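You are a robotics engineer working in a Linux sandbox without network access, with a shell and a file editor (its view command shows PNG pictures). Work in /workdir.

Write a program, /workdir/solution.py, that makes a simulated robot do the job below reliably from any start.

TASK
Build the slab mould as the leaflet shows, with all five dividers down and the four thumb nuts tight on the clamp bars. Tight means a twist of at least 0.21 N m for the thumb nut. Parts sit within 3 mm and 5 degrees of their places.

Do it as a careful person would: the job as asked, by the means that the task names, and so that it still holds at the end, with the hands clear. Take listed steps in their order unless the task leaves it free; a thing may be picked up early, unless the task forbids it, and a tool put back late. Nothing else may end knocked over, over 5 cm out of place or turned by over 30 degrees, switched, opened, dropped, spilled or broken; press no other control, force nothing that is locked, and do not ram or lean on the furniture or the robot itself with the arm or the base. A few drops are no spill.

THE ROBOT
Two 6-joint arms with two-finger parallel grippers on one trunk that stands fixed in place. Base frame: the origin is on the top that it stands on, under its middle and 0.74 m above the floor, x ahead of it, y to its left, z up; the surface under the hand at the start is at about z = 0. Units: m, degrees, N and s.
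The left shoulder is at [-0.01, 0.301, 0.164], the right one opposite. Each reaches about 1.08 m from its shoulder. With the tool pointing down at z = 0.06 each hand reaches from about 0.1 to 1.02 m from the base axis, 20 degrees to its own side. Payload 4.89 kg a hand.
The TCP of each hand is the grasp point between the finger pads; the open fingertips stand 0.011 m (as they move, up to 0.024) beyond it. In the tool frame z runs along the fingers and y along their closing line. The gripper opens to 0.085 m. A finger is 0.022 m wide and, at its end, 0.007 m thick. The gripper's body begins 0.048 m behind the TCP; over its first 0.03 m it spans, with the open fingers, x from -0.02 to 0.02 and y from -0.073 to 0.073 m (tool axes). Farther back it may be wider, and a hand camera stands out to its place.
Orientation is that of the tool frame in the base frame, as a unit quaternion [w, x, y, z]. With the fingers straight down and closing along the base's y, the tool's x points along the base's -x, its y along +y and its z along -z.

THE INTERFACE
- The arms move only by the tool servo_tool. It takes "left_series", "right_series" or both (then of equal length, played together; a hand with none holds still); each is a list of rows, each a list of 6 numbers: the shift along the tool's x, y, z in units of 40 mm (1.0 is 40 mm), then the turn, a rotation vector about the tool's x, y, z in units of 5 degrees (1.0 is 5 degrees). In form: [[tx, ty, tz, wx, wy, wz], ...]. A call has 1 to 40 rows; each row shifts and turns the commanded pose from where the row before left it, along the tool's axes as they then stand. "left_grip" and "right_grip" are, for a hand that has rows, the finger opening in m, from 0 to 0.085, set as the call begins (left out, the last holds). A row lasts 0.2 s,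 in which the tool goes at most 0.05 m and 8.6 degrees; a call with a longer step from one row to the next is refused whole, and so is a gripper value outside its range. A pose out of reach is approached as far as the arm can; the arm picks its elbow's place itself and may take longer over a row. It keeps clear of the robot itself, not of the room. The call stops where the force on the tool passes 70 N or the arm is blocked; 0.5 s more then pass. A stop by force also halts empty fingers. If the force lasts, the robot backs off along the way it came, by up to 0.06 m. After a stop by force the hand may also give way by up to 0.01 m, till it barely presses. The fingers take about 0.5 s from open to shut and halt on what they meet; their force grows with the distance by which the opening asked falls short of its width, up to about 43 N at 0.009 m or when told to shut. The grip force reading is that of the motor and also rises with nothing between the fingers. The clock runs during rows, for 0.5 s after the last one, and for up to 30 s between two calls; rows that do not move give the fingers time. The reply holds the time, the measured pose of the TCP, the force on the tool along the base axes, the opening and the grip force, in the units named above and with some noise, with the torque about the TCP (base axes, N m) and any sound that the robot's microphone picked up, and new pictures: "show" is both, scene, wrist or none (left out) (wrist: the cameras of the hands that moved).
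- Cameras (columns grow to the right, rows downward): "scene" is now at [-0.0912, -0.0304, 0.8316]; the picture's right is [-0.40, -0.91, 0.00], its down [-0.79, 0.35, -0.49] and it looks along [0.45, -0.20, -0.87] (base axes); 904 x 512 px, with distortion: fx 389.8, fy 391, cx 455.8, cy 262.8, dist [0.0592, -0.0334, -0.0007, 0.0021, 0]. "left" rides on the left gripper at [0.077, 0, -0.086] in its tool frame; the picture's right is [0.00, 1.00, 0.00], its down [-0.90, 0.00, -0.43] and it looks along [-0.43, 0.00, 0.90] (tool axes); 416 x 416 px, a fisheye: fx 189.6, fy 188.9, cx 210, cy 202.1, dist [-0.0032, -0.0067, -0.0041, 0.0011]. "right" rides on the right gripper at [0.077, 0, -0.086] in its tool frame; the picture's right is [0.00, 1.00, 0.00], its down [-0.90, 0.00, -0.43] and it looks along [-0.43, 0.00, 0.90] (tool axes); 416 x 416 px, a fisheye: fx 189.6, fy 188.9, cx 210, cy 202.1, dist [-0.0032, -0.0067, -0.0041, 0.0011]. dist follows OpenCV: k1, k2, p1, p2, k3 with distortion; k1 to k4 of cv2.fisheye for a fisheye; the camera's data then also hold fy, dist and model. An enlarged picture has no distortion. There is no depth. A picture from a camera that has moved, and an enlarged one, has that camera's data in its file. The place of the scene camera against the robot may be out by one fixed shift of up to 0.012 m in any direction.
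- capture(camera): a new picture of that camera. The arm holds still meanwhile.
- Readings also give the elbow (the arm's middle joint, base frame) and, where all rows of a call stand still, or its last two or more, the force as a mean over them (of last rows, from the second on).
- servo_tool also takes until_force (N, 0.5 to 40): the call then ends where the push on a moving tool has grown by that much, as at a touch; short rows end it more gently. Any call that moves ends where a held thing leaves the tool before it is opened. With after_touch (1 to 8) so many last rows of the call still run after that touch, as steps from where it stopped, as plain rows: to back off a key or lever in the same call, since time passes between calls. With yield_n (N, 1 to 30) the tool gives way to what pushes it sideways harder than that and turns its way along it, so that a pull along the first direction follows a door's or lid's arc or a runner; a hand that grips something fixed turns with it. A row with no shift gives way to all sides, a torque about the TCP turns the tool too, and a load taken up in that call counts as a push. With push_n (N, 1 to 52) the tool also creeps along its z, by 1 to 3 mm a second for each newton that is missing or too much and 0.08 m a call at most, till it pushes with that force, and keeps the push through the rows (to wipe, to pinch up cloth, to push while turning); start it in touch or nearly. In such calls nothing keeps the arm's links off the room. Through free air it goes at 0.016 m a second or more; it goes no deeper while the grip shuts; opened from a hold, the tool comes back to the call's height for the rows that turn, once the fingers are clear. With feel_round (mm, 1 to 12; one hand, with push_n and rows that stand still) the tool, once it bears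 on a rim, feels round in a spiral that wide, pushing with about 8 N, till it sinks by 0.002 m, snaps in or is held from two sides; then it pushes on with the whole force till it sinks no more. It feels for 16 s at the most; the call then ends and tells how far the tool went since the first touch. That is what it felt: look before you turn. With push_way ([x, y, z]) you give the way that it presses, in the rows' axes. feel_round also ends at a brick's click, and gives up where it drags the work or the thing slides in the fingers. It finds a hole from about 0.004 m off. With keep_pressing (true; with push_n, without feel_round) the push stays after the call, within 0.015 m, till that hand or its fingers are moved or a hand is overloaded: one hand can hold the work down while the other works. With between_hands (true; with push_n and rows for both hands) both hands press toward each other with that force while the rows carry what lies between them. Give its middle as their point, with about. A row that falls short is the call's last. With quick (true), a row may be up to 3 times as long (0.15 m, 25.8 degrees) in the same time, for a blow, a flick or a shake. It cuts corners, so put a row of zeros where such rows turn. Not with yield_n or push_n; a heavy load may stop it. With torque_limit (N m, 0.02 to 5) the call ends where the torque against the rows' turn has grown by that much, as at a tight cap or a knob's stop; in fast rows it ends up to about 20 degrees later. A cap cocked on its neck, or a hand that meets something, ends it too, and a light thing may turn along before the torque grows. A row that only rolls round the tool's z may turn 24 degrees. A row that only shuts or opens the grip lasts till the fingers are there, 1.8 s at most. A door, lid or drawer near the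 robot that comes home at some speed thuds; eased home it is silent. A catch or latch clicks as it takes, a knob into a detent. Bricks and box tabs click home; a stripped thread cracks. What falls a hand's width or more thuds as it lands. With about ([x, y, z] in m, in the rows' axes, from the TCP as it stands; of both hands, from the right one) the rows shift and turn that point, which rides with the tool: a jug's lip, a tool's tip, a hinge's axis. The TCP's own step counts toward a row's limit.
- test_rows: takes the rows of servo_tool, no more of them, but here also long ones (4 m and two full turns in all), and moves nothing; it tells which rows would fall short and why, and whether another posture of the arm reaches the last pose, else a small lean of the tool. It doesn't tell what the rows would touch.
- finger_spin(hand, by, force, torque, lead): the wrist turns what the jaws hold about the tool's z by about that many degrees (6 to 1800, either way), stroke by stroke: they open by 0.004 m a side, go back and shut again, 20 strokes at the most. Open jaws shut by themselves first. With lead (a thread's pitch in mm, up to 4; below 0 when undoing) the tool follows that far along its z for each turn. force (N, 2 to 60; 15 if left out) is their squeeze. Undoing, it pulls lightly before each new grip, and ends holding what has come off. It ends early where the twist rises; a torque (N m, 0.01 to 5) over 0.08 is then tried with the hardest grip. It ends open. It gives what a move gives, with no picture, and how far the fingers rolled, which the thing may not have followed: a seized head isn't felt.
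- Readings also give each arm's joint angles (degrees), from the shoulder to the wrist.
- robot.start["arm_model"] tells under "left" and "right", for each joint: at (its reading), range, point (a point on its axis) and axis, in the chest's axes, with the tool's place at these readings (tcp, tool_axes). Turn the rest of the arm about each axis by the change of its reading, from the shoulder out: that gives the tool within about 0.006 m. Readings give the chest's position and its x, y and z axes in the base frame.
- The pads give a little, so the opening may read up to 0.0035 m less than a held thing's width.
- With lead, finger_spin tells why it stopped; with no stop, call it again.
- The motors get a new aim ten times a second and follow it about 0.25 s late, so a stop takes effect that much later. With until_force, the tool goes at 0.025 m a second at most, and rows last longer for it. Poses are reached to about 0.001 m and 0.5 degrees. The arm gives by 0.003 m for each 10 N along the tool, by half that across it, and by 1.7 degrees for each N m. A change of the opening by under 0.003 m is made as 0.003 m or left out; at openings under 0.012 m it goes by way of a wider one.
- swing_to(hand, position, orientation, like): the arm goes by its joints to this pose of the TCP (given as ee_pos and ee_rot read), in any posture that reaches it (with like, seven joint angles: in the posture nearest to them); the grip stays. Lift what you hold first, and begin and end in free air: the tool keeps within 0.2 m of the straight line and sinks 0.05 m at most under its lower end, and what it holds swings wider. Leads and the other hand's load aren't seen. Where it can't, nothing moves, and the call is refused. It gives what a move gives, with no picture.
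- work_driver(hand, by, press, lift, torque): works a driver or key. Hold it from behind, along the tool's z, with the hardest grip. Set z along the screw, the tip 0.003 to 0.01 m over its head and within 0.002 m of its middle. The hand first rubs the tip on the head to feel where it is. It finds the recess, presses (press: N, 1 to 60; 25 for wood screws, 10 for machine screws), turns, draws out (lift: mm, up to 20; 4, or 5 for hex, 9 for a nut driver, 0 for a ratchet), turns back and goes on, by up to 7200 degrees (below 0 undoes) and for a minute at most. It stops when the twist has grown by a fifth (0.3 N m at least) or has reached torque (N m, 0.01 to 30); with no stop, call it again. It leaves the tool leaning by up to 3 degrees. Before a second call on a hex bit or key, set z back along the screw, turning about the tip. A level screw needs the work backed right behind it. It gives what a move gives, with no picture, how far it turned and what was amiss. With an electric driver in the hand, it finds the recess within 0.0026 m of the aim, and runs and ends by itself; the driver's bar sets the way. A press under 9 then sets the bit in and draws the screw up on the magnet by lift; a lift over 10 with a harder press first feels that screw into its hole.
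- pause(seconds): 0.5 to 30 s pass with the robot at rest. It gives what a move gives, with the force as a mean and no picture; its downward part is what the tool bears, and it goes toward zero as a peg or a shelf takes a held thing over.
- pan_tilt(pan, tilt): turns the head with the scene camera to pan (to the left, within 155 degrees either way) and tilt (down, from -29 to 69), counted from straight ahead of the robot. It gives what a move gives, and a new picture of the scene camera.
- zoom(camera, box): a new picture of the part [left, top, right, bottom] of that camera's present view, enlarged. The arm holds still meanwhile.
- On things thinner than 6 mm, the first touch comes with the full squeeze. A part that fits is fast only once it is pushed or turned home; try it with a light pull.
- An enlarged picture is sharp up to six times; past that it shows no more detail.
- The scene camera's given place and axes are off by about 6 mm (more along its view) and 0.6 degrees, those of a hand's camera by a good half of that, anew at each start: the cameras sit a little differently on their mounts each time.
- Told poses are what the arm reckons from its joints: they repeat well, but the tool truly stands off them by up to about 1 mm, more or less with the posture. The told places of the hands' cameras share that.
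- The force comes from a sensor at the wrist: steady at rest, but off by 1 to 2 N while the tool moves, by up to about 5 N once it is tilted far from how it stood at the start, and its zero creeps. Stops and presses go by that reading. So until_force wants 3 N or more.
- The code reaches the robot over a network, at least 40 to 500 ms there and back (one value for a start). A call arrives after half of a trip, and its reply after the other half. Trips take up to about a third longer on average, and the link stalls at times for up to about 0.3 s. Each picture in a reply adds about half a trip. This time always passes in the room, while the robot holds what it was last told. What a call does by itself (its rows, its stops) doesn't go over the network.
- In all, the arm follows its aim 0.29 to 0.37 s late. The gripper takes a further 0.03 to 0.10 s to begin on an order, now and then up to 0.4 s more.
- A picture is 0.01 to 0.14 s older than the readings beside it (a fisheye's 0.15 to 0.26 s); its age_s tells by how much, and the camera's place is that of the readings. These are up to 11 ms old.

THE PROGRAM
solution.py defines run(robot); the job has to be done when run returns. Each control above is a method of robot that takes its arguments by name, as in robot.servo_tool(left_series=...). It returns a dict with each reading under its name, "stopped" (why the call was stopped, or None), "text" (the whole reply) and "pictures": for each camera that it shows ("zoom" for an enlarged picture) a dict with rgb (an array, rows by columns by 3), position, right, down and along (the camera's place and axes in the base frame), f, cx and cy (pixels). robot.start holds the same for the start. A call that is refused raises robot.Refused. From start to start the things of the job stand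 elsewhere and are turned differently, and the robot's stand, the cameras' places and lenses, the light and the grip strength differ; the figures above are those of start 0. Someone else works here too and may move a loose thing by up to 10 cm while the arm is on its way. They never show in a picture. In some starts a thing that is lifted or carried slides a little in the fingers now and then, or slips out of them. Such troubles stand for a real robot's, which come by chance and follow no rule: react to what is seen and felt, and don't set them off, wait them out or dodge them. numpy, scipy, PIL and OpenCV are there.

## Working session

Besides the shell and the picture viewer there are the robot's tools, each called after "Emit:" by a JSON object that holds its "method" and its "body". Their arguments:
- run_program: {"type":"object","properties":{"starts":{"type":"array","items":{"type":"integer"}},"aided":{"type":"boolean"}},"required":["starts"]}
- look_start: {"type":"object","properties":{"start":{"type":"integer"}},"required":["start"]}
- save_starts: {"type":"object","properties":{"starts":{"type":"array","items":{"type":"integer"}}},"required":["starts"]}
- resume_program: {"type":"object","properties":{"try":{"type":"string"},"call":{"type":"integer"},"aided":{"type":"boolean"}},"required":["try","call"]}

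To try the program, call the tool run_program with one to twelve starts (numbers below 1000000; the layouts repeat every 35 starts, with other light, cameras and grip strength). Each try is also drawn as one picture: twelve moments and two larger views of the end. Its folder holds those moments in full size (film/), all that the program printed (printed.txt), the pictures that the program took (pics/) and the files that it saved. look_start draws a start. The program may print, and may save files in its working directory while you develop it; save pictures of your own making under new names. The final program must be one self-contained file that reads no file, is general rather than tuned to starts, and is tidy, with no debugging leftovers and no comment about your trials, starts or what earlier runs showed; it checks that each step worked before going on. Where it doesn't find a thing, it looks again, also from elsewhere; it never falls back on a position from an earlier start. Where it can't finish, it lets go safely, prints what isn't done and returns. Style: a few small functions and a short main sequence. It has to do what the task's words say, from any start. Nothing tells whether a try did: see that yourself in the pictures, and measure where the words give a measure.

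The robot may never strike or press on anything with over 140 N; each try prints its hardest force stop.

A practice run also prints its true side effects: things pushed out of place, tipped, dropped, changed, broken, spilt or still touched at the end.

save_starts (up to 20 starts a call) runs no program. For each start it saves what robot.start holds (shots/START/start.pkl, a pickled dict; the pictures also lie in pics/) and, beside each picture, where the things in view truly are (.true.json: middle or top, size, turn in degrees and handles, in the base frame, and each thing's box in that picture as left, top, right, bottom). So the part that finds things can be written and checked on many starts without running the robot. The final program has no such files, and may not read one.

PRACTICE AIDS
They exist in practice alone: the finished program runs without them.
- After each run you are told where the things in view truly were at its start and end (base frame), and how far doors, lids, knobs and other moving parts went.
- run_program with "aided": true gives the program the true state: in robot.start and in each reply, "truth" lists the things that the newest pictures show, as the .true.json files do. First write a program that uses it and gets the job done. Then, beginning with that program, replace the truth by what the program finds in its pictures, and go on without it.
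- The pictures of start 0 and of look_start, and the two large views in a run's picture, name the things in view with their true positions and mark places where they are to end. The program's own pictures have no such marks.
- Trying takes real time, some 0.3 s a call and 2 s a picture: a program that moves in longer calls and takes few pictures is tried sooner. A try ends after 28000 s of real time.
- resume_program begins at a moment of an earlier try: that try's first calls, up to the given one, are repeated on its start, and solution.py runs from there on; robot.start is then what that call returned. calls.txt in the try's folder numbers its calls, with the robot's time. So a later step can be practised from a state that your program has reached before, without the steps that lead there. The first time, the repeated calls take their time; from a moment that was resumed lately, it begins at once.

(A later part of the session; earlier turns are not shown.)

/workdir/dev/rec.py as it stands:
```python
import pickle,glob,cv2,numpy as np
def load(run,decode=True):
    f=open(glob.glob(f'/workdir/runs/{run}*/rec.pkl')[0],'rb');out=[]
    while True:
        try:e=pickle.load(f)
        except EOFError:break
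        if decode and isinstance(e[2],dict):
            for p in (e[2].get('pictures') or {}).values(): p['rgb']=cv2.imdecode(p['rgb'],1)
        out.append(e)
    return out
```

```bash
cd /workdir && cat src/50_job.py
```

```text
# ---------------------------------------------------------------- taking and leaving parts

def inspect(bench, grip):
    """Look closely at a part from above its grip, and from higher up if it is not there."""
    arm, part, hand = grip.arm, grip.part, grip.part.pose @ grip.hand
    go(bench, arm, hand @ pose(z=LOOK), then=[hand], grip=LOOK_OPENING)
    if not (bench.refresh(arm.look(), part)
            or any(bench.refresh(view, part) for view in peek(bench, arm, [hand @ pose(z=z) for z in (.22, .15)]))):
        bench.parts.remove(part)
        bench.mistakes.append(part.pose)
        raise Trouble(f"a {part.kind.name} is not where it was seen")


def straddle(bench, grip):
    """Bring the open fingers down on both sides of a part. Returns the picture from there."""
    arm, hand = grip.arm, grip.part.pose @ grip.hand
    if gap(arm.aim, hand @ pose(z=LOOK))[0] > .01 or gap(arm.aim, hand)[1] > 5:
        go(bench, arm, hand @ pose(z=LOOK), then=[hand])
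    travel(arm, [hand @ pose(z=.04)], grip=grip.opening, rest=1)
    arm.move(hand @ pose(z=-.008 * (grip.part.kind.height < THIN)), until_force=6)
    view = arm.look()
    if (view.hand - hand)[2, 3] > .003:
        bench.bumps += [(view.hand @ pose(0, s * (grip.opening / 2 + .004), -TIP - .005), np.full(3, .005)) for s in (-1, 1)]
        raise Trouble(f"the fingers met something beside a {grip.part.kind.name}")
    return view


def pinch(grip):
    grip.arm.grip(0)
    if not grip.arm.feels(grip.part.kind):
        grip.arm.grip(max(grip.opening, grip.arm.opening + .007))
        raise Trouble(f"the fingers did not close on a {grip.part.kind.name}")
    return grip.arm.look()


def lift(arm):
    """Lift a part from between its neighbours, stopping if it snags."""
    travel(arm, [arm.aim @ pose(z=LOOK)], until_force=12)


def take(bench, grip, errand):
    """Grip a part, lift it clear and do the errand with it."""
    arm, part, before = grip.arm, grip.part, grip.part.pose
    view = straddle(bench, grip)
    if part not in bench.lost and not (bench.confirm(view, part, .003, .45 if part.kind.foot else .65)
                                       and gap(part.pose, before)[0] < .005):
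        raise Trouble(f"a {part.kind.name} has moved")
    x, _, z = (inv(view.hand) @ part.pose)[:3, 3]
    view = pinch(grip)
    arm.held, arm.hold, arm.errand = part, frame(grip.hold[:3, :3], (x, grip.hold[1, 3], z)), errand
    if part.kind is NUT:
        arm.hold = inv(view.hand) @ held_nut(arm, view)[0]
    lift(arm)
    errand()


def let_go(arm, opening):
    """Open the fingers and draw back to where the hand can look."""
    arm.grip(opening)
    arm.held = arm.errand = None
    travel(arm, [arm.aim @ pose(z=.045)])
    travel(arm, [arm.aim @ pose(z=LOOK - .045)], grip=LOOK_OPENING)


def height_over(arm, T):
    return (arm.pose @ arm.hold - T)[2, 3]


def sink(arm, T, force):
    """Lower the held part to a little under the height of a pose. Returns whether it was stopped."""
    stop = arm.move(raised(arm.aim, -height_over(arm, T) - .004), until_force=force)
    arm.look()
    if not arm.feels(arm.held.kind):
        raise Trouble(f"a {arm.held.kind.name} has left the fingers")
    return bool(stop)


# ---------------------------------------------------------------- making room

def touch_down(bench, arm, T):
    """Carry the held part to a place on the table and press it flat there."""
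    go(bench, arm, over(T) @ inv(arm.hold), then=[T @ inv(arm.hold)])
    travel(arm, [raised(T, .05) @ inv(arm.hold)])
    sink(arm, raised(T, -.012), 8)


def set_down(bench, grip, T):
    """Stand the held part on the table."""
    touch_down(bench, grip.arm, T)
    bench.put(grip.part, T)
    if grip.part.kind.foot:    # a divider is steadied between nearly shut fingers till it has stopped rocking
        grip.arm.follow([grip.arm.aim] * 10, grip=grip.part.kind.width + .003)
    let_go(grip.arm, grip.part.kind.width + .014)


def free_spots(bench, grip, keep_out=(), suits=lambda T: True):
    """Places on the table to which a grip can take its part, the roomy and near ones first."""
    part, yaws = grip.part, (yaw_of(grip.part.pose @ grip.hand @ grip.hold), *range(0, 360, 30))
    for room, step in ((.033, .05), (.016, .03)):
        spots = np.array([pose(x, y, 0, yaw) for x in np.arange(.15, .65, step) for y in np.arange(-.9, .39, step) for yaw in yaws])
        spots = spots[bench.overlap(carried(spots, part_balls(part.kind, room)), bench.boxes(part) + list(keep_out)) < 0]
        costs = site_costs(bench, grip.arm, part, spots @ inv(grip.hold))[0] if len(spots) else np.empty(0)
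        order = np.argsort(costs + 2 * norm((spots - part.pose)[:, :2, 3], axis=1))
        spots = spots[order[costs[order] < 1]]
        spots = spots[np.sort(np.unique(spots[:, :2, 3], axis=0, return_index=True)[1])]
        yield from (T for T in itertools.islice(filter(suits, spots[:60]), 12) if carrying_cost(bench, grip, T) < 1.5)


def put_aside(bench, grip):
    """Stand the held part on the table where it can be gripped afresh."""
    def handy(T):
        return any(other.cost < 1.5 for other in easy_grips(bench, Part(grip.part.kind, T), bench.arms))
    grip.arm.hold, grip.part.pose = grip.hold, grip.arm.aim @ pose(z=-LOOK) @ grip.hold
    T = next(free_spots(bench, grip._replace(hand=inv(grip.hold)), suits=handy), None)
    if T is None:
        raise NoWay(f"no room to put a {grip.part.kind.name} down")
    set_down(bench, grip, T)


def move_aside(bench, part, **wishes):
    """Take a loose part to a roomy place. Returns whether there was a way to."""
    def choice(arms):
        return next(((grip, T) for arm in arms for grip in easy_grips(bench, part, [arm])[:3]
                     for T in free_spots(bench, grip, **wishes)), (None, None))
    grip, T = choice(sorted(bench.arms, key=lambda arm: polar(arm, part.pose)[0]))
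    if grip:
        inspect(bench, grip)
        grip, T = choice([grip.arm])
    if grip:
        take(bench, grip, lambda: set_down(bench, grip, T))
    return bool(grip)


def relay(bench, part):
    """Move a part to where one of the arms can take it on to its seat. Returns whether there was a way to."""
    def serves(T):
        before, part.pose = part.pose, T
        cost = best_plan(bench, [part], bench.open_slots(part.kind), bench.arms, upright=True).cost
        part.pose = before
        return cost < TOO_RISKY
    return move_aside(bench, part, suits=serves)


def cramping(bench, bases):
    """For poses of the base: by how much the mould would be too near the robot for the arms to turn and reach."""
    points = carried(bases, np.c_[np.r_[STUDS, STUDS * [1, 0, 1]], np.zeros(8)])[..., :2]
    limits = [((0, 0), .12)] + [(arm.linkage.shoulder[:2] + offset, radius) for arm in bench.arms
                                for offset, radius in (((0, 0), .215), ((.165, -.035 * arm.linkage.sign), .074))]
    return sum(np.maximum(radius - norm(points - centre, axis=-1).min(-1), 0) for centre, radius in limits)


def slides(bench, movable):
    """Less cramped poses to which the mould can slide, the best first, as (way, movable parts that lie in it)."""
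    base = bench.base.pose
    outline = np.c_[BASE.edges[::2, 2] * [1, 1, .5], np.full(len(BASE.edges[::2]), .012)]
    steps = np.array(list(itertools.product(np.arange(-.06, .25, .015), np.arange(-.1, .45, .02), range(-90, 91, 15))))
    goals = np.array([pose(x, y) @ base @ pose(yaw=yaw) for x, y, yaw in steps])
    gains = cramping(bench, base) - cramping(bench, goals)
    feet = np.array([POLE[0]] + [arm.linkage.column[-1] for arm in bench.arms])

    def meets(poses, boxes):
        balls = carried([base, *poses], outline)
        depths = [box_overlap(balls, [box]) for box in boxes] + [bench.overlap(balls, []), ball_overlap(balls, feet)]
        return np.any([depth[1:] > max(0, depth[0] + MM) for depth in depths], 0)
    order = np.argsort(norm(steps * [1, 1, .002], axis=1) - 20 * gains)
    goals = goals[order[gains[order] >= min(.008, cramping(bench, base))]]
    for goal in goals[~meets(goals, bench.surroundings(*movable))]:
        way = between(base, goal, .015, 5)
        if not meets(way, bench.surroundings(*movable)).any():
            yield way, [part for part in movable if meets(way, [part.box]).any()]


def slide(bench, grip, goal):
    """Drag the mould by a side board to a pose."""
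    arm, handle, before = grip.arm, grip.part.seat @ grip.hand, bench.base.pose
    way = [T @ handle for T in between(before, goal)]
    go(bench, arm, before @ handle @ pose(z=LOOK), then=[before @ handle, *way], grip=LOOK_OPENING)
    if not bench.track_mould(arm.look()) or gap(before, bench.base.pose)[0] > .006:
        raise Trouble("the mould is not where it was")
    straddle(bench, grip)
    pinch(grip)
    handle = inv(bench.base.pose) @ arm.aim
    arm.follow([T @ handle for T in between(bench.base.pose, goal, .008, 2)], until_force=35)
    moved = arm.pose @ inv(handle)
    bench.move_base(pose(*moved[:2, 3], 0, yaw_of(moved)))
    let_go(arm, grip.opening)
    bench.track_mould(arm.look())


def make_room(bench, urgent):
    """Slide a mould that stands too near the robot away from it; only if that ends the squeeze, unless it is
    urgent. Returns whether anything was moved."""
    base = bench.base.pose
    if cramping(bench, base) < (.001 if urgent else .008) or not bench.built(SIDE):
        return False
    handles = sorted((grip for part in bench.built(SIDE) for grip in easy_grips(bench, part, bench.arms)[:12]),
                     key=lambda grip: grip.cost)
    near = min(bench.arms, key=lambda arm: polar(arm, base)[0])

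    def can_drag(grip, T):
        bench.move_base(T)
        cost = site_costs(bench, grip.arm, grip.part, [grip.part.pose @ grip.hand])[0][0]
        bench.move_base(base)
        return cost < 1.5 and (grip.arm is near or cramping(bench, T) < cramping(bench, base) + .01)
    for movable in [bench.loose(NUT)] + bool(urgent) * [[part for part in bench.loose() if not part.kind.foot]]:
        for way, blocking in itertools.islice(slides(bench, movable), 30):
            if not urgent and cramping(bench, way[-1]) > .004:
                break
            grip = next((grip for grip in handles if all(can_drag(grip, T) for T in way[::-3])), None)
            if grip and not blocking:
                slide(bench, grip, way[-1])
                return True
            if grip and move_aside(bench, blocking[0], keep_out=[BASE.box(T) for T in way]):
                return True
    return False


# ---------------------------------------------------------------- building parts in

def stripe_end(view, start, end, flanked):
    """The point between start and end at which a divider's upper edge fades, and how sharply it does."""
    points = np.linspace(start, end, 300)
    aside = np.outer([-3.8, -1.3, -1, 0, 1, 1.3, 3.8], view.hand[:3, 1] * MM)
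    colour = cv2.remap(view.image, np.float32(view.project(points[:, None] + aside)), None, cv2.INTER_LINEAR,
                       borderMode=cv2.BORDER_REPLICATE)
    colour = cv2.blur(colour, (1, 7))
    middle = colour[:, 1:6].mean(1)
    contrast = norm(flanked * colour[:, ::6] - middle[:, None], axis=2).min(1)
    drop = np.minimum(contrast[:-8] - contrast[8:], norm(middle[:-8] - middle[8:], axis=1)) / (contrast[:-8] + 40)
    return points[drop.argmax() + 4], drop.max()


def held_divider(arm, view):
    """A held divider's pose: its height from where it passes between the pads, the rest from its near end."""
    kind = arm.held.kind
    T, share = fit([view], kind.edges, view.hand @ arm.hold, dict(y=.0005, yaw=.1), reaches=(2, 2))
    end = np.array([-np.sign(arm.hold[0, 0]) * kind.length / 2, 0, kind.height])
    a, b = apply(inv(view.hand) @ T, [end, end * [0, 0, 1]])
    pad, up = apply(view.hand, a + (b - a) * (-PAD - a[0]) / (b - a)[0]), view.hand[:3, 2]
    found, _ = stripe_end(arm.zoom(view, pad), pad - .015 * up, pad + .004 * up, False)
    if norm(found - pad) > .002:
        T = pose(*found - pad) @ T
    corner, out = apply(T, end - [0, 0, .002]), T[:3, 0] * np.sign(end[0])
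    if view.sees([corner])[0]:
        found, sharpness = stripe_end(arm.zoom(view, corner), corner - .014 * out, corner + .014 * out, True)
        T = pose(*(found - corner) * (sharpness > .2)) @ T
    return T, max(share, .6)


def held_nut(arm, view):
    return fit([view], NUT.edges, view.hand @ arm.hold, dict(x=.005, y=.001), search=dict(x=.008))


def held_solid(arm, view):
    """A held board's or bar's pose; its height and lean are changed only where it has clearly slid."""
    kind, T = arm.held.kind, view.hand @ arm.hold
    at_end = abs(kind.edges[..., 0]).min(1) > kind.length / 2 - .1 * MM
    edges = np.repeat(kind.edges, 1 + 2 * at_end * (kind is END), 0)
    spread = dict(x=.003, y=.0005, yaw=.3)
    best, share = fit([view], edges, T, spread, reaches=(3, 2, 2))
    for free, gain in ((dict(z=.004), .08), (dict(z=.004, pitch=3), .15)):
        if share < 1 - gain:
            S, better = max((fit([view], edges, T @ pose(x * MM, 0, z * MM), {**spread, **free})
                             for x in (0, -4, 4) for z in (0, -5, -10)), key=lambda f: f[1] - 2 * gap(f[0], T)[0])
            if better > share + gain:
                best, share = S, better
    return best, share


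def measure_hold(arm, view):
    kind = arm.held.kind
    T, share = (held_nut if kind is NUT else held_divider if kind.foot else held_solid)(arm, view)
    if share < .6 or kind is NUT and gap(T, view.hand @ arm.hold)[0] > .0015:
        raise Trouble(f"the {kind.name} is not in the fingers as it was")
    arm.held.pose, arm.hold = T, inv(view.hand) @ T


def target(bench, kind, seat):
    """A seat's pose, shifted as the boards that are to guide the part's ends are shifted."""
    T, guides = bench.base.pose @ seat, bench.built({END: SIDE, LONG: END, CROSS: SIDE}.get(kind, BASE))
    if not guides:
        return T
    ends = []
    for end in (seat @ pose(-kind.length / 2), seat @ pose(kind.length / 2)):
        guide = min(guides, key=lambda part: gap(part.seat, end)[0])
        ends.append((inv(T) @ guide.pose @ inv(SEATS[guide.kind][guide.slot]) @ end)[:2, 3])
    return T @ pose(*np.mean(ends, 0), yaw=np.degrees((ends[1] - ends[0])[1] / kind.length))


def nudge(arm, hand, goal):
    """The step, out of those that the motors can make, that brings the held part's ends nearest to their goal."""
    head = pose(*hand[:3, 3], arm.readings["head pan, tilt"][0])
    need = inv(head) @ goal @ inv(hand @ arm.hold) @ head
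    steps = np.r_[need[:3, 3] / MM, 2 * Rotation.from_matrix(need[:3, :3]).as_euler("ZYX", degrees=True)]
    ends = [(s * arm.held.kind.length / 2, 0, 0) for s in (-1, 1)]
    near = [np.zeros(6)] + [np.round(steps) + (x, y, 0, yaw, 0, 0) for x, y, yaw in itertools.product((-1, 0, 1), repeat=3)]
    moves = [head @ pose(*step[:3] * MM, *step[3:] / 2) @ inv(head) for step in near]
    misses = [norm((apply(move @ hand @ arm.hold, ends) - apply(goal, ends)) * [1, 1, .2], axis=1).max() for move in moves]
    return None if misses[0] < max(.6 * MM, min(misses) + .25 * MM) and abs(steps[4:]).max() < 1 else moves[np.argmin(misses[1:]) + 1]


def line_up(bench, arm, seat, height):
    """Look from beside the seat, then bring the held part's underside to a height right over it."""
    above = raised(seat, STUD_TOP + .016 - seat[2, 3])
    beside = min((above @ pose(y=y) for y in (-.04, .04)), key=lambda T: norm(T[:2, 3]))
    travel(arm, [bench.base.pose @ beside @ inv(arm.hold)])
    view = arm.look()
    measure_hold(arm, view)
    if not bench.track_mould(view, [arm.held.box]):
        raise Trouble("the mould is not where it was")
    goal = raised(target(bench, arm.held.kind, seat), height - seat[2, 3])
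    for _ in range(3):
        move = nudge(arm, view.hand, goal)
        if move is None:
            return
        travel(arm, [move @ arm.aim])
        view = arm.look()


def wiggle(arm, along, across, drift=0.):
    """Circle the held part while pressing it lightly down, so that it finds its way in. The loop's middle lies
    off by the drift along the part."""
    part = arm.aim @ arm.hold @ pose(drift)
    loop = [pose(along * np.cos(8 * s), across * np.sin(8 * s), -.002 * s - .0005) for s in np.linspace(0, 1, 24)]
    arm.follow([part @ T @ inv(arm.hold) for T in loop + [pose(z=-z * MM) for z in (2.5, 3, 4, 4, 4, 4)]])


def tipping(arm):
    """The torque at the wrist's sensor that lifts the held part's -x end."""
    torque = arm.reading("moment") - np.cross(.125 * arm.aim[:3, 2], arm.reading("wrist_force"))
    return torque @ (arm.aim @ arm.hold)[:3, 1]


def lower_in(bench, arm, seat):
    """Lower the held part into its grooves or over its studs, till it goes no further."""
    kind = arm.held.kind
    grooved = kind not in (SIDE, BAR)
    entry = pose(z=RIM if grooved else STUD_TOP)
    line_up(bench, arm, seat, entry[2, 3] + .005)
    weight, balance = arm.reading("mean force")[2], tipping(arm)
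    stopped = sink(arm, entry, 6)
    for radius in (.0015, .003, None):
        if not stopped and arm.reading("mean force")[2] < weight + 1.2:
            break
        if not radius:
            raise Trouble(f"a {kind.name} does not find its way in")
        free_end = np.sign(tipping(arm) - balance) * (abs(tipping(arm) - balance) > .06)
        wiggle(arm, *(MM, radius + .5 * MM, 1.2 * MM * free_end) if grooved else (radius, radius))
        stopped = arm.follow([arm.aim] * 2)
    for force, slack in ((7, .0025), (12, .0025), (18, .012)):
        sink(arm, seat, force)
        if height_over(arm, seat) < slack:
            return
        wiggle(arm, .0015, .0015)
    raise Trouble(f"a {kind.name} does not go down")


def start_nut(bench, arm, seat):
    """Set the held nut on the tip of its stud."""
    top = pose(z=STUD_TOP)
    line_up(bench, arm, seat, STUD_TOP + .005)
    sink(arm, raised(top, -.005), 4)
    for search in ({}, dict(feel_round=3)):
        arm.follow([arm.aim] * 5, push_n=8, **search)
        if height_over(arm, top) < -.004:
            return
    raise Trouble("a thumb nut does not find its stud")


def spin_tight(arm):
    """Spin the nut between the fingers down. Returns whether it took the full twist."""
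    for _ in range(9):
        arm.readings.update(arm.robot.finger_spin(hand=arm.side, by=1800, lead=LEAD, torque=TWIST))
        arm.aim = arm.pose
        if arm.readings["stopped"]:
            return "rose to the torque" in arm.readings["stopped"]
    return False


def press_home(arm, part):
    """Press on a built part with shut fingers, from a little above it. Returns how much too high it stands."""
    def excess():
        tips = apply(arm.pose, [(x, y, .0013 - TIP) for x in (-.011, .011) for y in (-.007, .007)])
        return tips[:, 2].min() - part.pose[2, 3] - part.kind.height
    travel(arm, [arm.aim @ pose(y=.0035)], grip=0, rest=2)
    for force in (8, 20):
        arm.move(raised(arm.aim, -excess() - .006), until_force=force)
        arm.follow([arm.aim])
        found = excess()
        if found < .002:
            break
    return found


def secure(bench, plan, hand):
    """Tighten a part if it is a nut, then feel whether it is down."""
    arm, part = plan.grip.arm, plan.grip.part
    if gap(arm.aim, hand)[0] > .01:
        go(bench, arm, hand @ pose(z=LOOK), then=[hand], grip=plan.opening)
    if part.kind is NUT:
        travel(arm, [raised(hand, .003)], until_force=8)
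    tight = part.kind is not NUT or spin_tight(arm)
    travel(arm, [raised(arm.aim if part.kind is NUT else hand, .035)])
    excess = press_home(arm, part)
    if not (tight and abs(excess) < .0025):
        if tight or excess < -.0025 or bench.setbacks > 1:
            arm.errand = None
            bench.lose(part)
        raise Trouble(f"a {part.kind.name} does not sit as it should")
    arm.errand = None
    travel(arm, [raised(arm.aim, .01), raised(arm.aim, .01) @ pose(z=LOOK - .03)], grip=LOOK_OPENING)
    bench.track_mould(arm.look())


def build_in(bench, plan):
    """Take the held part to its seat and see that it sits there."""
    arm, part = plan.grip.arm, plan.grip.part
    seat = SEATS[part.kind][plan.slot] @ pose(yaw=plan.turn)
    hands = [bench.base.pose @ seat @ pose(yaw=turn) @ inv(arm.hold) for turn in ((0, -50, -100, -150) if part.kind is NUT else (0,))]
    go(bench, arm, bench.base.pose @ over(seat) @ inv(arm.hold), then=hands)
    arm.errand = lambda: put_aside(bench, plan.grip)
    (start_nut if part.kind is NUT else lower_in)(bench, arm, seat)
    part.slot, part.seat, part.pose = plan.slot, seat, bench.base.pose @ seat
    arm.grip(plan.opening)
    hand = arm.aim
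    arm.held, arm.errand = None, lambda: secure(bench, plan, hand)
    arm.errand()
```

```bash
cd /workdir && cat src/55_recover.py src/60_main.py
```

```text
# ---------------------------------------------------------------- picking up what has fallen

def look_again(bench, kind):
    """Look over the whole table for standing parts. If none of a kind shows, one must have fallen."""
    bench.take_stock(look_round(bench))
    if not bench.loose(kind):
        bench.lost.append(Part(kind, bench.base.pose))


def likeliest(found, near, least):
    """The poses that are trusted enough, those near the place of the fall first."""
    return [T for trust, T in sorted(found, key=lambda f: gap(f[1], near)[0] / 2 - f[0]) if trust > least]


def seek_nut(bench, views, near):
    """The pose of a nut that is not accounted for, from a close look at each likely place in the pictures."""
    known = [part.pose for part in bench.parts if part.kind is NUT]
    lumps = likeliest(dark_lumps(views, bench.boxes()), near, .25)
    for lump in itertools.islice((T for T in lumps if all(gap(T, K)[0] > .028 for K in known)), 4):
        pictures = [p for view in look_about(bench, lump, .16, 3) for p in (view, view.arm.zoom(view, lump[:3, 3], 70))]
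        close, zooms = pictures[::2], pictures[1::2]
        for T in likeliest([f for f in dark_lumps(close, bench.boxes()) if gap(f[1], lump)[0] < .035], lump, .2)[:1]:
            for S in likeliest(nut_poses(close, zooms, T[:3, 3], bench.boxes()), lump, .63):
                return S
        known.append(lump)
    return None


def seek_board(bench, views, part, least=.64):
    """Likely poses of a lost board, bar or divider, the best first. A divider may have dropped back into the rack."""
    kind, near = part.kind.standing, part.pose
    boxes = [box for box in bench.boxes() if box is not bench.rack.get(part)]
    for T in sightings(views, kind, bench.room) if part in bench.rack else ():
        if (abs((inv(bench.rack[part][0]) @ T)[:2, 3]) < [.05, .012]).all() and bench.vacant(kind, T):
            T, share = fit(views, kind.edges, T, dict(ANY_WAY, roll=.1), boxes)
            if share > .8:
                return [T]
    return [T for T in likeliest(find_lying(views, kind, boxes), near, least)
            if gap(T, near)[0] < .65 and np.median(bench.from_clutter(apply(T, part_balls(kind)[:, :3]))) > 1.5 * VOXEL]


def seek(bench, part):
    """The pose of a lost part, looked for round the place of its fall and then on the whole table."""
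    def close_to(place):
        views = list(look_about(bench, place, .24, 5))
        for view in views[:2]:
            bench.review(view)
        return views

    def places():
        yield part.pose
        yield from distinct(seek_board(bench, look_round(bench), part, .4), lambda T: T[None, :3, 3], .08, 3)
    if part.kind.standing is NUT:
        T = seek_nut(bench, close_to(part.pose), part.pose)
        return seek_nut(bench, look_round(bench), part.pose) if T is None else T
    for place in places():
        found = seek_board(bench, close_to(place), part)
        if found and norm((found[0] - place)[:2, 3]) > .12:
            found = seek_board(bench, close_to(found[0]), part)
        if found:
            return found[0]
    return None


def hand_over(bench, giver):
    """Let the other hand take a lying part by its top, each hand leaning half way. Returns the new grip."""
    taker, part, kind = giver.other, giver.held, giver.held.kind.righted
    hold, opening = giver.hold @ part.kind.step, kind.width + .024
    along = inv(hold)[0, 3]
    hands = [pose(along + x) @ hand for x in (-.062, .062) for _, hand in holds(kind)[:2] if abs(along + x) < kind.length / 2 - .015]
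    meetings = [pose(x, y, z, yaw) @ pose(roll=45 * taker.linkage.sign) @ pose(yaw=flip) for x, y, z, yaw, flip
                in itertools.product((.33, .43), (0, .1, -.1), (.22, .32), (0, 25, -25), (0, 180))]

    def cost(T, hand):
        others = giver.linkage.balls([T @ inv(hold)], giver.opening + .014)[0][0]
        return (risk(bench, giver, [T @ inv(hold), T @ inv(hold) @ pose(z=LOOK)], giver.opening, giver.load, margin=.05).max()
                + risk(bench, taker, [T @ hand, T @ hand @ pose(z=LOOK)], opening, margin=.05, others=others).max()
                + 5 * abs(hand[0, 3]) + T[2, 3])
    T, hand = sorted(itertools.product(meetings, hands), key=lambda choice: cost(*choice))[3 * bench.setbacks]
    go(bench, giver, T @ inv(hold))
    T = giver.look().hand @ hold
    grip = Grip(0, taker, part, hand, opening, inv(hand))
    go(bench, taker, T @ hand @ pose(z=LOOK), grip=opening, alone=False)
    try:
        travel(taker, [T @ hand], until_force=6)
        pinch(grip._replace(part=Part(kind, T)))
    except Trouble:
        taker.move(T @ hand @ pose(z=LOOK))
        raise
    part.kind, taker.held, taker.hold, taker.errand = kind, part, grip.hold, lambda: put_aside(bench, grip)
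    let_go(giver, giver.opening + .014)
    return grip


def stand_up(bench, grip):
    """Stand a part that was picked up as it lay on the table, a quarter turn nearer to upright if it needs that."""
    kind = grip.part.kind
    if kind in TIPPING and grip.hold[2, 0] > .5:
        grip.part.kind, grip = kind.righted, grip._replace(hold=grip.hold @ kind.step)
    elif kind in LYING.values():
        grip = hand_over(bench, grip.arm)
    grip.arm.errand = lambda: put_aside(bench, grip)
    grip.arm.errand()


def drag_clear(bench, part):
    """Draw a part that leaves no room for the fingers away from its neighbours, by pressing on it."""
    start, top = part.pose, part.kind.height + TIP
    touches = np.array([start @ pose(x * part.kind.length, 0, top, yaw) for x in (0, .15, -.15) for yaw in range(0, 360, 45)])
    choices = []
    for yaw, length in itertools.product(range(0, 360, 45), (.025, .06, .12)):
        shift = pose(*pose(yaw=yaw_of(start) + yaw)[:2, 0] * length)
        part.pose = shift @ start
        depths = box_overlap(carried([start, *between(start, part.pose, .01)], part_balls(part.kind, 0)), bench.boxes())
        if depths.max() < max(depths[0], 0) + .003:
            for grip in easy_grips(bench, part, bench.arms)[:1]:
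                costs = np.maximum(*(risk(bench, grip.arm, hands, 0, part=part) for hands in (touches, shift @ touches)))
                choices.append((grip.cost + costs.min() + 10 * length, grip.arm, touches[costs.argmin()], shift))
    part.pose = start
    cost, arm, touch, shift = min(choices, key=lambda choice: choice[0], default=(np.inf,) * 4)
    if cost > 3 * TOO_RISKY:
        raise NoWay(f"no grip on a fallen {part.kind.name}")
    go(bench, arm, touch @ pose(z=LOOK), then=[touch, shift @ touch], grip=0)
    arm.move(touch @ pose(z=-.012), until_force=5)
    arm.move(arm.aim @ pose(z=-.002))
    arm.move(shift @ arm.aim, until_force=15)
    part.pose = shift @ start
    travel(arm, [arm.aim @ pose(z=LOOK)])


def fetchable(bench, grip):
    """Whether a hand can get to a grip and away again with the part."""
    arm, part = grip.arm, grip.part
    middle = around(arm, .45, 45 * arm.linkage.sign, HIGH, 25 * arm.linkage.sign)
    load = carried(grip.hold, part_balls(part.kind))
    return route(bench, arm, middle, part.pose @ grip.hand @ pose(z=LOOK), grip.opening, load)[0] < TOO_RISKY


def free_up(bench, part):
    """Make room for the fingers round a part, by moving a loose neighbour or else the part itself."""
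    halo = carried([part.pose], part_balls(part.kind, .02 + .01 * bench.setbacks))
    T, half = part.box
    for other in sorted(bench.loose(), key=lambda other: -box_overlap(halo, [other.box])[0]):
        if box_overlap(halo, [other.box])[0] > 0 and move_aside(bench, other, keep_out=[(T, half + .04)]):
            return
    drag_clear(bench, part)


def recover(bench, part):
    """Find a lost part and bring it a step nearer to standing on the table."""
    bench.found = None
    T = seek(bench, part)
    if T is None:
        bench.lost.remove(part)
        raise Trouble(f"a fallen {part.kind.name} is not to be seen")
    part.kind, part.pose = kind, T = resting(part.kind.standing, T)
    choice = easy_grips(bench, part, bench.arms)[bench.setbacks // 2 * 2:]
    grip = next((grip for grip in choice[:20] if fetchable(bench, grip)), None)
    if choice and kind is kind.standing and tilt_of(T) < 5 and T[2, 3] < kind.foot + .004:
        bench.lost.remove(part)
        bench.parts.append(part)
        bench.put(part, pose(*T[:2, 3], kind.foot * (T[2, 3] > .003), yaw_of(T)))
    elif grip:
        take(bench, grip, lambda: stand_up(bench, grip))
    else:
        bench.found = part
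        free_up(bench, part)


# ---------------------------------------------------------------- the job

MOST_STEPS, MOST_SETBACKS = 90, 10


def get_ready(bench):
    """Find the base and the walls, calibrate both hand cameras and find the parts."""
    views = look_round(bench)
    for arm in bench.arms[::-1]:
        calibrate(bench, arm)
    bench.room = find_room(views, bench.base.pose)
    bench.take_stock(views)
    bench.ready = True


def add_part(bench, kind):
    """Build in the next part of a kind, or first make the room that this needs."""
    plan = best_plan(bench, bench.loose(kind), bench.open_slots(kind), bench.arms)
    part, awkward = plan.grip.part, plan.cost > TOO_RISKY
    if make_room(bench, awkward) or awkward and relay(bench, part):
        return
    if kind is LONG:    # a held long divider hides one of the boards that guide it
        survey(bench, END)
    if plan.grip.cost < 2 * TOO_RISKY:
        inspect(bench, plan.grip)
        plan = best_plan(bench, [part], [plan.slot], [plan.grip.arm])
    elif not easy_grips(bench, part, bench.arms):
        bench.mistakes.append(part.pose)
        bench.lose(part)
    if plan.cost > 2 * TOO_RISKY:
        raise NoWay(f"no grip on a {kind.name}")
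    take(bench, plan.grip, lambda: build_in(bench, plan))


def next_step(bench):
    """What is to be done next, as a function, or None when the mould is built."""
    errands = [arm.errand for arm in bench.arms if arm.errand]
    kind = next((kind for kind in ORDER if bench.open_slots(kind)), None)
    if errands or not kind:
        return errands[0] if errands else None
    if not bench.ready:
        return lambda: get_ready(bench)
    if bench.lost and (bench.setbacks < 4 or not bench.loose(kind)):
        return lambda: recover(bench, max(bench.lost, key=lambda part: part.kind.standing is kind))
    return lambda: (add_part if bench.loose(kind) else look_again)(bench, kind)


def back_off(bench):
    """After trouble: lift the hands clear, and note a part that has left the fingers or has to be let go."""
    for arm in bench.arms:
        lowest = height_over(arm, pose()) if arm.held else arm.pose[2, 3] - TIP
        clear = raised(arm.aim, CRUISE - lowest)
        snagged = lowest < CRUISE - .01 and arm.move(clear, until_force=15)
        if arm.held and (snagged or not arm.feels(arm.held.kind)):
            arm.held.pose = arm.pose @ arm.hold
            bench.lose(arm.held)
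            arm.grip(arm.held.kind.width + .01)
            arm.held = arm.errand = None
            if snagged:
                arm.move(clear, until_force=15)


def clear_hands(bench):
    """Put down what a hand still holds, and take both hands up and away from the work."""
    for arm in bench.arms:
        if arm.held:
            with suppress(Trouble):
                put_aside(bench, Grip(0, arm, arm.held, inv(arm.hold), 0, arm.hold))
        if arm.held:
            arm.move(raised(arm.aim, -height_over(arm, pose())), until_force=5)
            arm.grip(arm.opening + .01)
            arm.held = None
            arm.move(arm.aim @ pose(z=LOOK), until_force=15)
        with suppress(Trouble):
            go(bench, arm, raised(arm.aim, max(0, .28 - arm.aim[2, 3])))


def report(bench):
    missing = [f"{len(bench.open_slots(kind))} x {kind.name}" for kind in ORDER if bench.open_slots(kind)]
    if missing:
        print("Not done. Still to be built in:", ", ".join(missing))
    elif any(arm.errand for arm in bench.arms):
        print("Not done. The last thumb nut is not known to be tight.")
    else:
        print("Done. All boards, dividers and bars are down, and the four thumb nuts are tight.")


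def run(robot):
    bench = Bench(robot)
    for step in itertools.islice(iter(lambda: next_step(bench), None), MOST_STEPS):
        try:
            step()
            bench.setbacks = 0
        except (Trouble, robot.Refused) as trouble:
            bench.setbacks += 1
            back_off(bench)
            if bench.setbacks == MOST_SETBACKS:
                print("Giving up:", trouble)
                break
    clear_hands(bench)
    report(bench)
```

```bash
cd /workdir && ls && ls dev && cat dev/rv.py && cat dev/hook.py && cat b.sh
```

```text
b.sh
dev
pics
runs
shots
solution.py
src
src_bak1
start0
a1.py
a2.py
a3.py
a4.py
c0.py
c1.py
cfg.txt
core.py
d0.py
d1.py
drops.py
dv.py
e0.py
e1.py
ed.py
en.py
f0.py
f1.py
f2.py
f3.py
g1.py
g9.txt
h0.py
hook.py
ins.py
kin.py
layouts.png
layouts.py
lib0.py
ln.sh
lr.sh
m.jpg
m0.txt
m1.txt
m2.jpg
mall.sh
mk2.py
mock.py
mont.py
mv17.txt
mv20.txt
mv26.txt
mv9.txt
n1.py
n2.py
p1.py
p2.py
rec.py
rooms.pkl
rooms.py
rv.py
s0.py
s1.py
sh.py
sm.py
t.py
t1.py
t2.py
th.py
u0.py
u1.py
u2.py
v0.py
w0.txt
w1.py
w1.txt
w2.py
w3.py
why.py
x1.py
x2.py
x3.py
x4.py
x5.py
y1.py
y2.py
y2a.txt
y2b.txt
z0.py
z1.py
z2.py
z3.py
zn.py
zz.py
from core import *
from core import _load,_e6 as e6;load_ck=_load
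from rec import load
from mont import mont
np.set_printoptions(precision=3,suppress=True,linewidth=170)
_R={}
def calls(run):
    if run not in _R:
        R=load(run,False);n=R[0][1].get('call',0);_R[run]={n+i:e for i,e in enumerate(R)}
    return _R[run]
def view(run,n):
    name,k,r=calls(run)[n];b=_load(run,'v%d'%n);a=[a for a in b.arms if a.side==k.get('camera',list(r['pictures'])[0])][0]
    p=dict(list(r['pictures'].values())[0]);p['rgb']=cv2.imdecode(p['rgb'],1)
    return b,a,View(p,a)
def draw(v,items,s=2):
    im=cv2.resize(v.rgb,None,fx=s,fy=s,interpolation=cv2.INTER_CUBIC)
    for P,c in items:
        for u in v.project(P): cv2.circle(im,tuple(np.int32(np.clip((u+.5)*s-.5,-1e4,1e4)*8)),7,c,-1,cv2.LINE_AA,3)
    return im
def overlay(b,v,s=2):
    I=[]
    for p in [b.base]+b.parts:
        P=apply(p.pose,p.kind.edges[:,2]);I.append((P[v.sees(P,b.boxes(p))],(255,0,0) if p.seat is not None or p is b.base else (0,255,0)))
    return draw(v,I,s)


# ======== dev wrapper
import sys as _sys, pickle as _pk, time as _time, traceback as _tb, os as _os
_G=globals()
_CFG=__CFG__
class _Rec:
    def __init__(s,robot):
        s._r=robot; s.start=robot.start; s.Refused=robot.Refused; s.n=_CFG.get('call',0); s.last=robot.start
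        s._f=open('rec.pkl','wb'); s._dump(('start',{'call':s.n},robot.start))
    def _dump(s,e):
        r=e[2]
        if isinstance(r,dict) and r.get('pictures'):
            r=dict(r); r['pictures']={k:dict(p,rgb=cv2.imencode('.png',p['rgb'],[cv2.IMWRITE_PNG_COMPRESSION,1])[1]) for k,p in r['pictures'].items()}
        _pk.dump((e[0],e[1],r),s._f); s._f.flush()
    def __getattr__(s,name):
        if name.startswith('__'): raise AttributeError(name)
        def call(**k):
            s.n+=1
            if s.n>_CFG.get('call',0)+_CFG.get('most',1100) or _os.path.exists('/workdir/dev/STOP'): print('GUARD');raise _Done
            if (name in('capture','zoom') or 'show' in k) and _B: _save('v%d'%s.n)
            try: r=getattr(s._r,name)(**k)
            except s._r.Refused as e:
                s._dump((name,k,str(e))); print('   #',s.n,name,'REFUSED',e); raise
            s._dump((name,k,r)); _show(s.n,name,k,r); s.last=r
            return r
        return call
def _e6(T): return '[%.1f %.1f %.1f | %.1f %.1f %.1f]'%(*T[:3,3]*1e3,*Rotation.from_matrix(T[:3,:3]).as_euler('ZYX',degrees=True))
def _show(n,name,k,r):
    x={a:b for a,b in r.items() if not a.startswith(('left_','right_','left joints','right joints','chest','head','stops so far','stopped in')) and a not in('text','stopped','time_s','truth','pictures')}
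    if name in('capture','zoom','test_rows','pan_tilt'): print('   #',n,name,x or ''); return
    for side in ('left','right'):
        if side+'_series' in k or k.get('hand')==side:
            o=' '.join('%s=%s'%(a.replace(side+'_',''),round(b,4) if isinstance(b,float) else b) for a,b in k.items() if 'series' not in a and a not in('hand',)).replace('show=wrist','LOOK')
            w,a,b,c=r[side+'_ee_rot'];T=frame(Rotation.from_quat([a,b,c,w]).as_matrix(),r[side+'_ee_pos'])@TOOL
            print('   #',n,'t%.0f'%r['time_s'],side[0].upper(),len(k.get(side+'_series',[])),o,_e6(T),'F',*r.get(side+'_mean force',r[side+'_wrist_force']),'M',*r[side+'_moment'],'w%.1f'%(r[side+'_gripper_width']*1e3),('STOP '+r['stopped'].split('): ')[-1].split(';')[0][:70].replace('the force on the tool changed by as much as was asked','touch')) if r['stopped'] else '',('EXTRA '+str(x)) if x else '')
Bench.found=None;_B=[];_CK=[None];_none=None
class _P(_pk.Pickler):
    def persistent_id(s,o):
        if isinstance(o,_Rec): return 'robot'
        if type(o).__name__=='function' and '<' in o.__qualname__: return '_none'
        if isinstance(o,Kind): return ([k for k,v in _G.items() if v is o]+['LYING[%s]'%k for k,v in _G.items() if v is o.standing])[0]
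        if isinstance(o,type) and _G.get(o.__name__) is o: return o.__name__
        if isinstance(o,np.ndarray) and o.size>1e5 and not (s.full and o.shape==GRID_SHAPE): return 'big'
def _save(tag):
    import io
    f=io.BytesIO();p=_P(f);p.full=tag[0]=='c';p.dump(_B[0])
    if _CK[0] is None:_CK[0]=open('ck.pkl','wb')
    _pk.dump((tag,__import__('zlib').compress(f.getvalue(),1)),_CK[0]);_CK[0].flush()
def _load(run,tag,robot=None):
    import io,glob,zlib
    f=open(glob.glob(f'/workdir/runs/{run}*/ck.pkl')[0],'rb')
    while True:
        t,d=_pk.load(f)
        if t==tag: break
    u=_pk.Unpickler(io.BytesIO(zlib.decompress(d)));u.persistent_load=lambda n:robot if n=='robot' else np.ones(GRID_SHAPE) if n=='big' else eval(n,_G)
    return u.load()
def _fmt(a):
    if isinstance(a,Kind): return a.name
    if isinstance(a,Part): return a.kind.name+_e6(a.pose)
    if isinstance(a,Arm): return a.side
    if isinstance(a,Plan): return 'plan %.1f slot%d turn%d %s'%(a.cost,a.slot,a.turn,_fmt(a.grip))
    if isinstance(a,Grip): return 'grip %.1f %s %s hand%s o%.0f'%(a.cost,a.arm.side,_fmt(a.part),_e6(a.hand),a.opening*1e3)
    if isinstance(a,np.ndarray) and a.shape==(4,4): return _e6(a)
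    if isinstance(a,(float,np.floating)): return '%.3f'%a
    if isinstance(a,(int,str,bool,np.bool_)): return str(a)
    return ''
def _trace(owner,name,before=None,after=None):
    if not (name in owner if isinstance(owner,dict) else hasattr(owner,name)): return
    f=owner[name] if isinstance(owner,dict) else getattr(owner,name)
    def g(*a,**k):
        if before: before(*a)
        r=f(*a,**k)
        if after: after(r,*a)
        return r
    owner.__setitem__(name,g) if isinstance(owner,dict) else setattr(owner,name,g)
def _say(name): return lambda *a:print('>',name,*[s for s in map(_fmt,a) if s])
class _Done(BaseException): pass
def _step(b):
    kind=next((k for k in ORDER if b.open_slots(k)),BASE)
    n=b.arms[0].robot.n;print('=====',kind.name,'call',n,'t',b.readings['time_s'],'cpu %.0f'%_time.process_time());_save('c%d'%n)
    if _CFG.get('stop')==kind.name or _CFG.get('stop')=='lost' and not b.lost and not any(a.errand for a in b.arms): raise _Done
def _stock(r,b,*a):
    print('  room',*[_e6(T) for T,_ in b.room]);print('  base',_e6(b.base.pose),'clutter',(b.clutter==0).sum())
    for k in ORDER: print('  stock',k.name,*[_e6(p.pose) for p in b.loose(k)])
def _install():
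    for n in 'inspect take build_in calibrate look_round set_down slide move_aside back_off put_aside wiggle recover hand_over drag_clear survey'.split(): _trace(_G,n,_say(n))
    _trace(_G,'next_step',_step);_trace(Bench,'take_stock',None,_stock)
    _trace(_G,'calibrate',None,lambda r,b,a:print('  mount',_e6(a.mount),_e6(b.base.pose)))
    _trace(_G,'fit',None,lambda r,*a:_G.__setitem__('_share',r[1]))
    _trace(_G,'locate',None,lambda r,*a:_G.__setitem__('_share',r[1]))
    _trace(_G,'measure_hold',None,lambda r,a,*v:print('      hold',_e6(a.hold),'%.2f'%_share))
    _trace(_G,'nudge',lambda a,h,g:print('      err',_e6(inv(g)@h@a.hold)))
    _trace(Bench,'confirm',None,lambda r,b,v,p,*a:print('      confirm',_fmt(p),'%.2f'%_share))
    _trace(Bench,'measure_mould',None,lambda r,b,*a:print('      mould %.2f'%r,_e6(b.base.pose),*['%s%d(%.1f %.1f %.1f)'%(p.kind.name[0],p.slot,*(inv(SEATS[p.kind][p.slot])@p.seat)[:2,3]*1e3,wrap(yaw_of(inv(SEATS[p.kind][p.slot])@p.seat),180)) for p in b.built() if p.kind in(SIDE,END,LONG)]))
    _trace(_G,'press_home',None,lambda r,*a:print('excess %.1f'%(r*1e3)));_trace(_G,'spin_tight',None,lambda r,*a:print('tight',r))
    _trace(_G,'resting',None,lambda r,*a:print('      found',r[0].name,(r[0].size*1e3).round(),r[0] is NUT_ON_HEAD,_e6(r[1])))
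    _lk=likeliest
    def lk(found,near,least):
        found=list(found);print('      cands',*['%.2f%s t%.0f'%(s,(T[:3,3]*1e3).round(),tilt_of(T)) for s,T in sorted(found,key=lambda f:-f[0])[:5]]);return _lk(found,near,least)
    _G['likeliest']=lk
    _trace(Trouble,'__init__',lambda s,*a:print('!! TROUBLE',*a))
    def true(kind,near):
        T=_B[0].readings.get('truth') or [];T=T['things'] if isinstance(T,dict) else T
        t=min([t for t in T if t['name']==kind.name],key=lambda t:norm(t['centre']-near[:3,3]),default=None)
        return t and '%s yaw %d tilt %d'%(np.round(np.array(t['centre'])*1e3),t['yaw'],t['tilt'])
    _G['_true']=true
    _trace(_G,'resting',None,lambda r,k,T:print('      TRUE',true(k,T)))
    if 'chaos' in _CFG:
        rng=[];lf=lift;mv=Arm.move
        def dice(p):
            if not rng: rng.append(np.random.default_rng([_CFG.get('seed',0),int(abs(_B[0].base.pose[1,3])*1e6)]))
            return rng[0].random()<p
        def fall(a,way):
            print('CHAOS',a.held.kind.name);a.follow(way,grip=a.opening+.004);a.grip(0)
            if not a.feels(a.held.kind): raise Trouble('chaos: left the tool')
        def lift2(a):
            if a.held not in _B[0].lost and a.held.kind.name in _CFG.get('kinds',a.held.kind.name) and dice(_CFG['chaos']):
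                end=a.aim@pose(z=LOOK);travel(a,[a.aim@pose(z=rng[0].uniform(.035,.085))],until_force=12);fall(a,[a.aim]);travel(a,[end])
            else: lf(a)
        _G['lift']=lift2
    if 'code' in _CFG: exec(open('/workdir/dev/'+_CFG['code']).read(),_G)
_run=run
def run(robot):
    out=_sys.stdout; _sys.stdout=open('o.txt','w',buffering=1)
    np.set_printoptions(precision=2,suppress=True,linewidth=200)
    R=_Rec(robot);_install();init=Bench.__init__
    def make(b,robot):
        if 'call' in _CFG:
            b.__dict__.update(_load(_CFG['run'],_CFG.get('tag','c')+str(_CFG['call']),R).__dict__);_G['get_ready']=lambda b:None
            if 'clutter' in _CFG: b.clutter=_load(_CFG['run'],'c%d'%_CFG['clutter']).clutter
            for a in b.arms: a.__dict__.setdefault('errand',None)
            b.__dict__.setdefault('lost',[]);b.__dict__.setdefault('setbacks',0);b.ready=True;b.found=None
        else: init(b,robot)
        _B.append(b)
    Bench.__init__=make
    try: _run(R)
    except _Done: pass
    except Exception: print(_tb.format_exc()); print(_tb.format_exc()[-300:],file=out)
    print('END t',_B[0].readings['time_s'],'cpu %.0f'%_time.process_time())
    _sys.stdout=out
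#!/bin/sh
# usage: b.sh "dict(stop='thumb nut',run='017',call=12)"
cd /workdir; cat src/*.py dev/hook.py | python3 -c "import sys;print(sys.stdin.read().replace('__CFG__',sys.argv[1]))" "${1:-dict()}" > solution.py; cp solution.py dev/core.py; python3 -c "import solution" && rm -rf __pycache__
```

```bash
cd /workdir && cat dev/ln.sh dev/mall.sh dev/ed.py dev/sm.py; ls tries | tail -12
```

```text
#!/bin/sh
# ln.sh run from to
awk -v a=$2 -v b=$3 '/^   # /{n=$2} n>=a&&n<=b' /workdir/runs/$1/o.txt | sed 's/  */ /g; s/-0\.0 /0 /g; s/ 0\.0 / 0 /g; s/-\?0\.0\]/0]/g' | cut -c1-${4:-150}
#!/bin/sh
cd /workdir/dev; export OMP_NUM_THREADS=1 OPENBLAS_NUM_THREADS=1
echo ${@:-$(seq 0 34)} | tr ' ' '\n' | xargs -P2 -n1 timeout 250 python3 mock.py > m0.txt 2>&1; grep -v "^ " m0.txt | sort -n | python3 -c "
import sys,re
for l in sys.stdin: print(re.sub(r'(BACK\([^)]*\) ?)\1+',r'\1* ',l.rstrip())[:260])"
def sub(f,a,b):
    f=f if '/' in f else __import__('glob').glob(f'/workdir/src/{f}*')[0]
    s=open(f).read();assert s.count(a)==1,(s.count(a),a);open(f,'w').write(s.replace(a,b))
def cut(f,a,b,new):
    f=f if '/' in f else __import__('glob').glob(f'/workdir/src/{f}*')[0]
    s=open(f).read();assert s.count(a)==1,(s.count(a),a);i=s.index(a);j=s.index(b,i+1) if b else len(s);open(f,'w').write(s[:i]+new+s[j:])
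import sys,glob,re
for pat in sys.argv[1:]:
  for d in sorted(glob.glob(f'/workdir/runs/{pat}' + ('' if 'start' in pat else '*'))):
    print('##',d.split('/')[-1]);n=0;line=[];kind=None
    for l in open(d+'/o.txt'):
        m=re.match(r'\s+# (\d+)',l)
        if m:
            n=int(m[1]);s=re.search(r'STOP (.*?)( EXTRA|$)',l.rstrip());x=re.search(r'EXTRA (.*)',l)
            if s and not s[1].startswith(('touch','it sank','the twist at the wrist rose to')): line.append(f'#{n} STOP {s[1][:45]};')
            if x and not re.match(r"\{'(fingers rolled': [\d.]+, 'strokes': \d+\}|the \w+ tool went since)",x[1]): line.append(f'#{n} {x[1][:110]};')
            if 'REFUSED' in l: line.append(l.strip()[:150])
        elif l.startswith('====='):
            k=l.split()[1][:2];line.append(('\n ' if k!=kind and len(' '.join(line).split('\n')[-1])>80 else '')+f'{k}@{l.split()[4]}');kind=k
        elif l.startswith('CHAOS'): line.append('\n  CHAOS@%d'%n)
        elif l.strip().startswith('TRUE'): line.append('t'+l.split()[-1])
        elif 'no free way' in l: line.append('nw') if line[-1:]!=['nw'] else 0
        elif l.startswith('!!'): line.append(f'!{n} '+l[11:].strip()[:60]+';')
        elif re.match(r'> (slide|set_down|look_round|put_aside|wiggle|recover|hand_over|drag_clear)',l): line.append(f'[{l.split()[1]}@{n}]')
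        elif l.startswith(('END','Not done','Done')) or 'Error' in l: line.append(l.strip())
    print(' ',*line)ls: cannot access 'tries': No such file or directory
```

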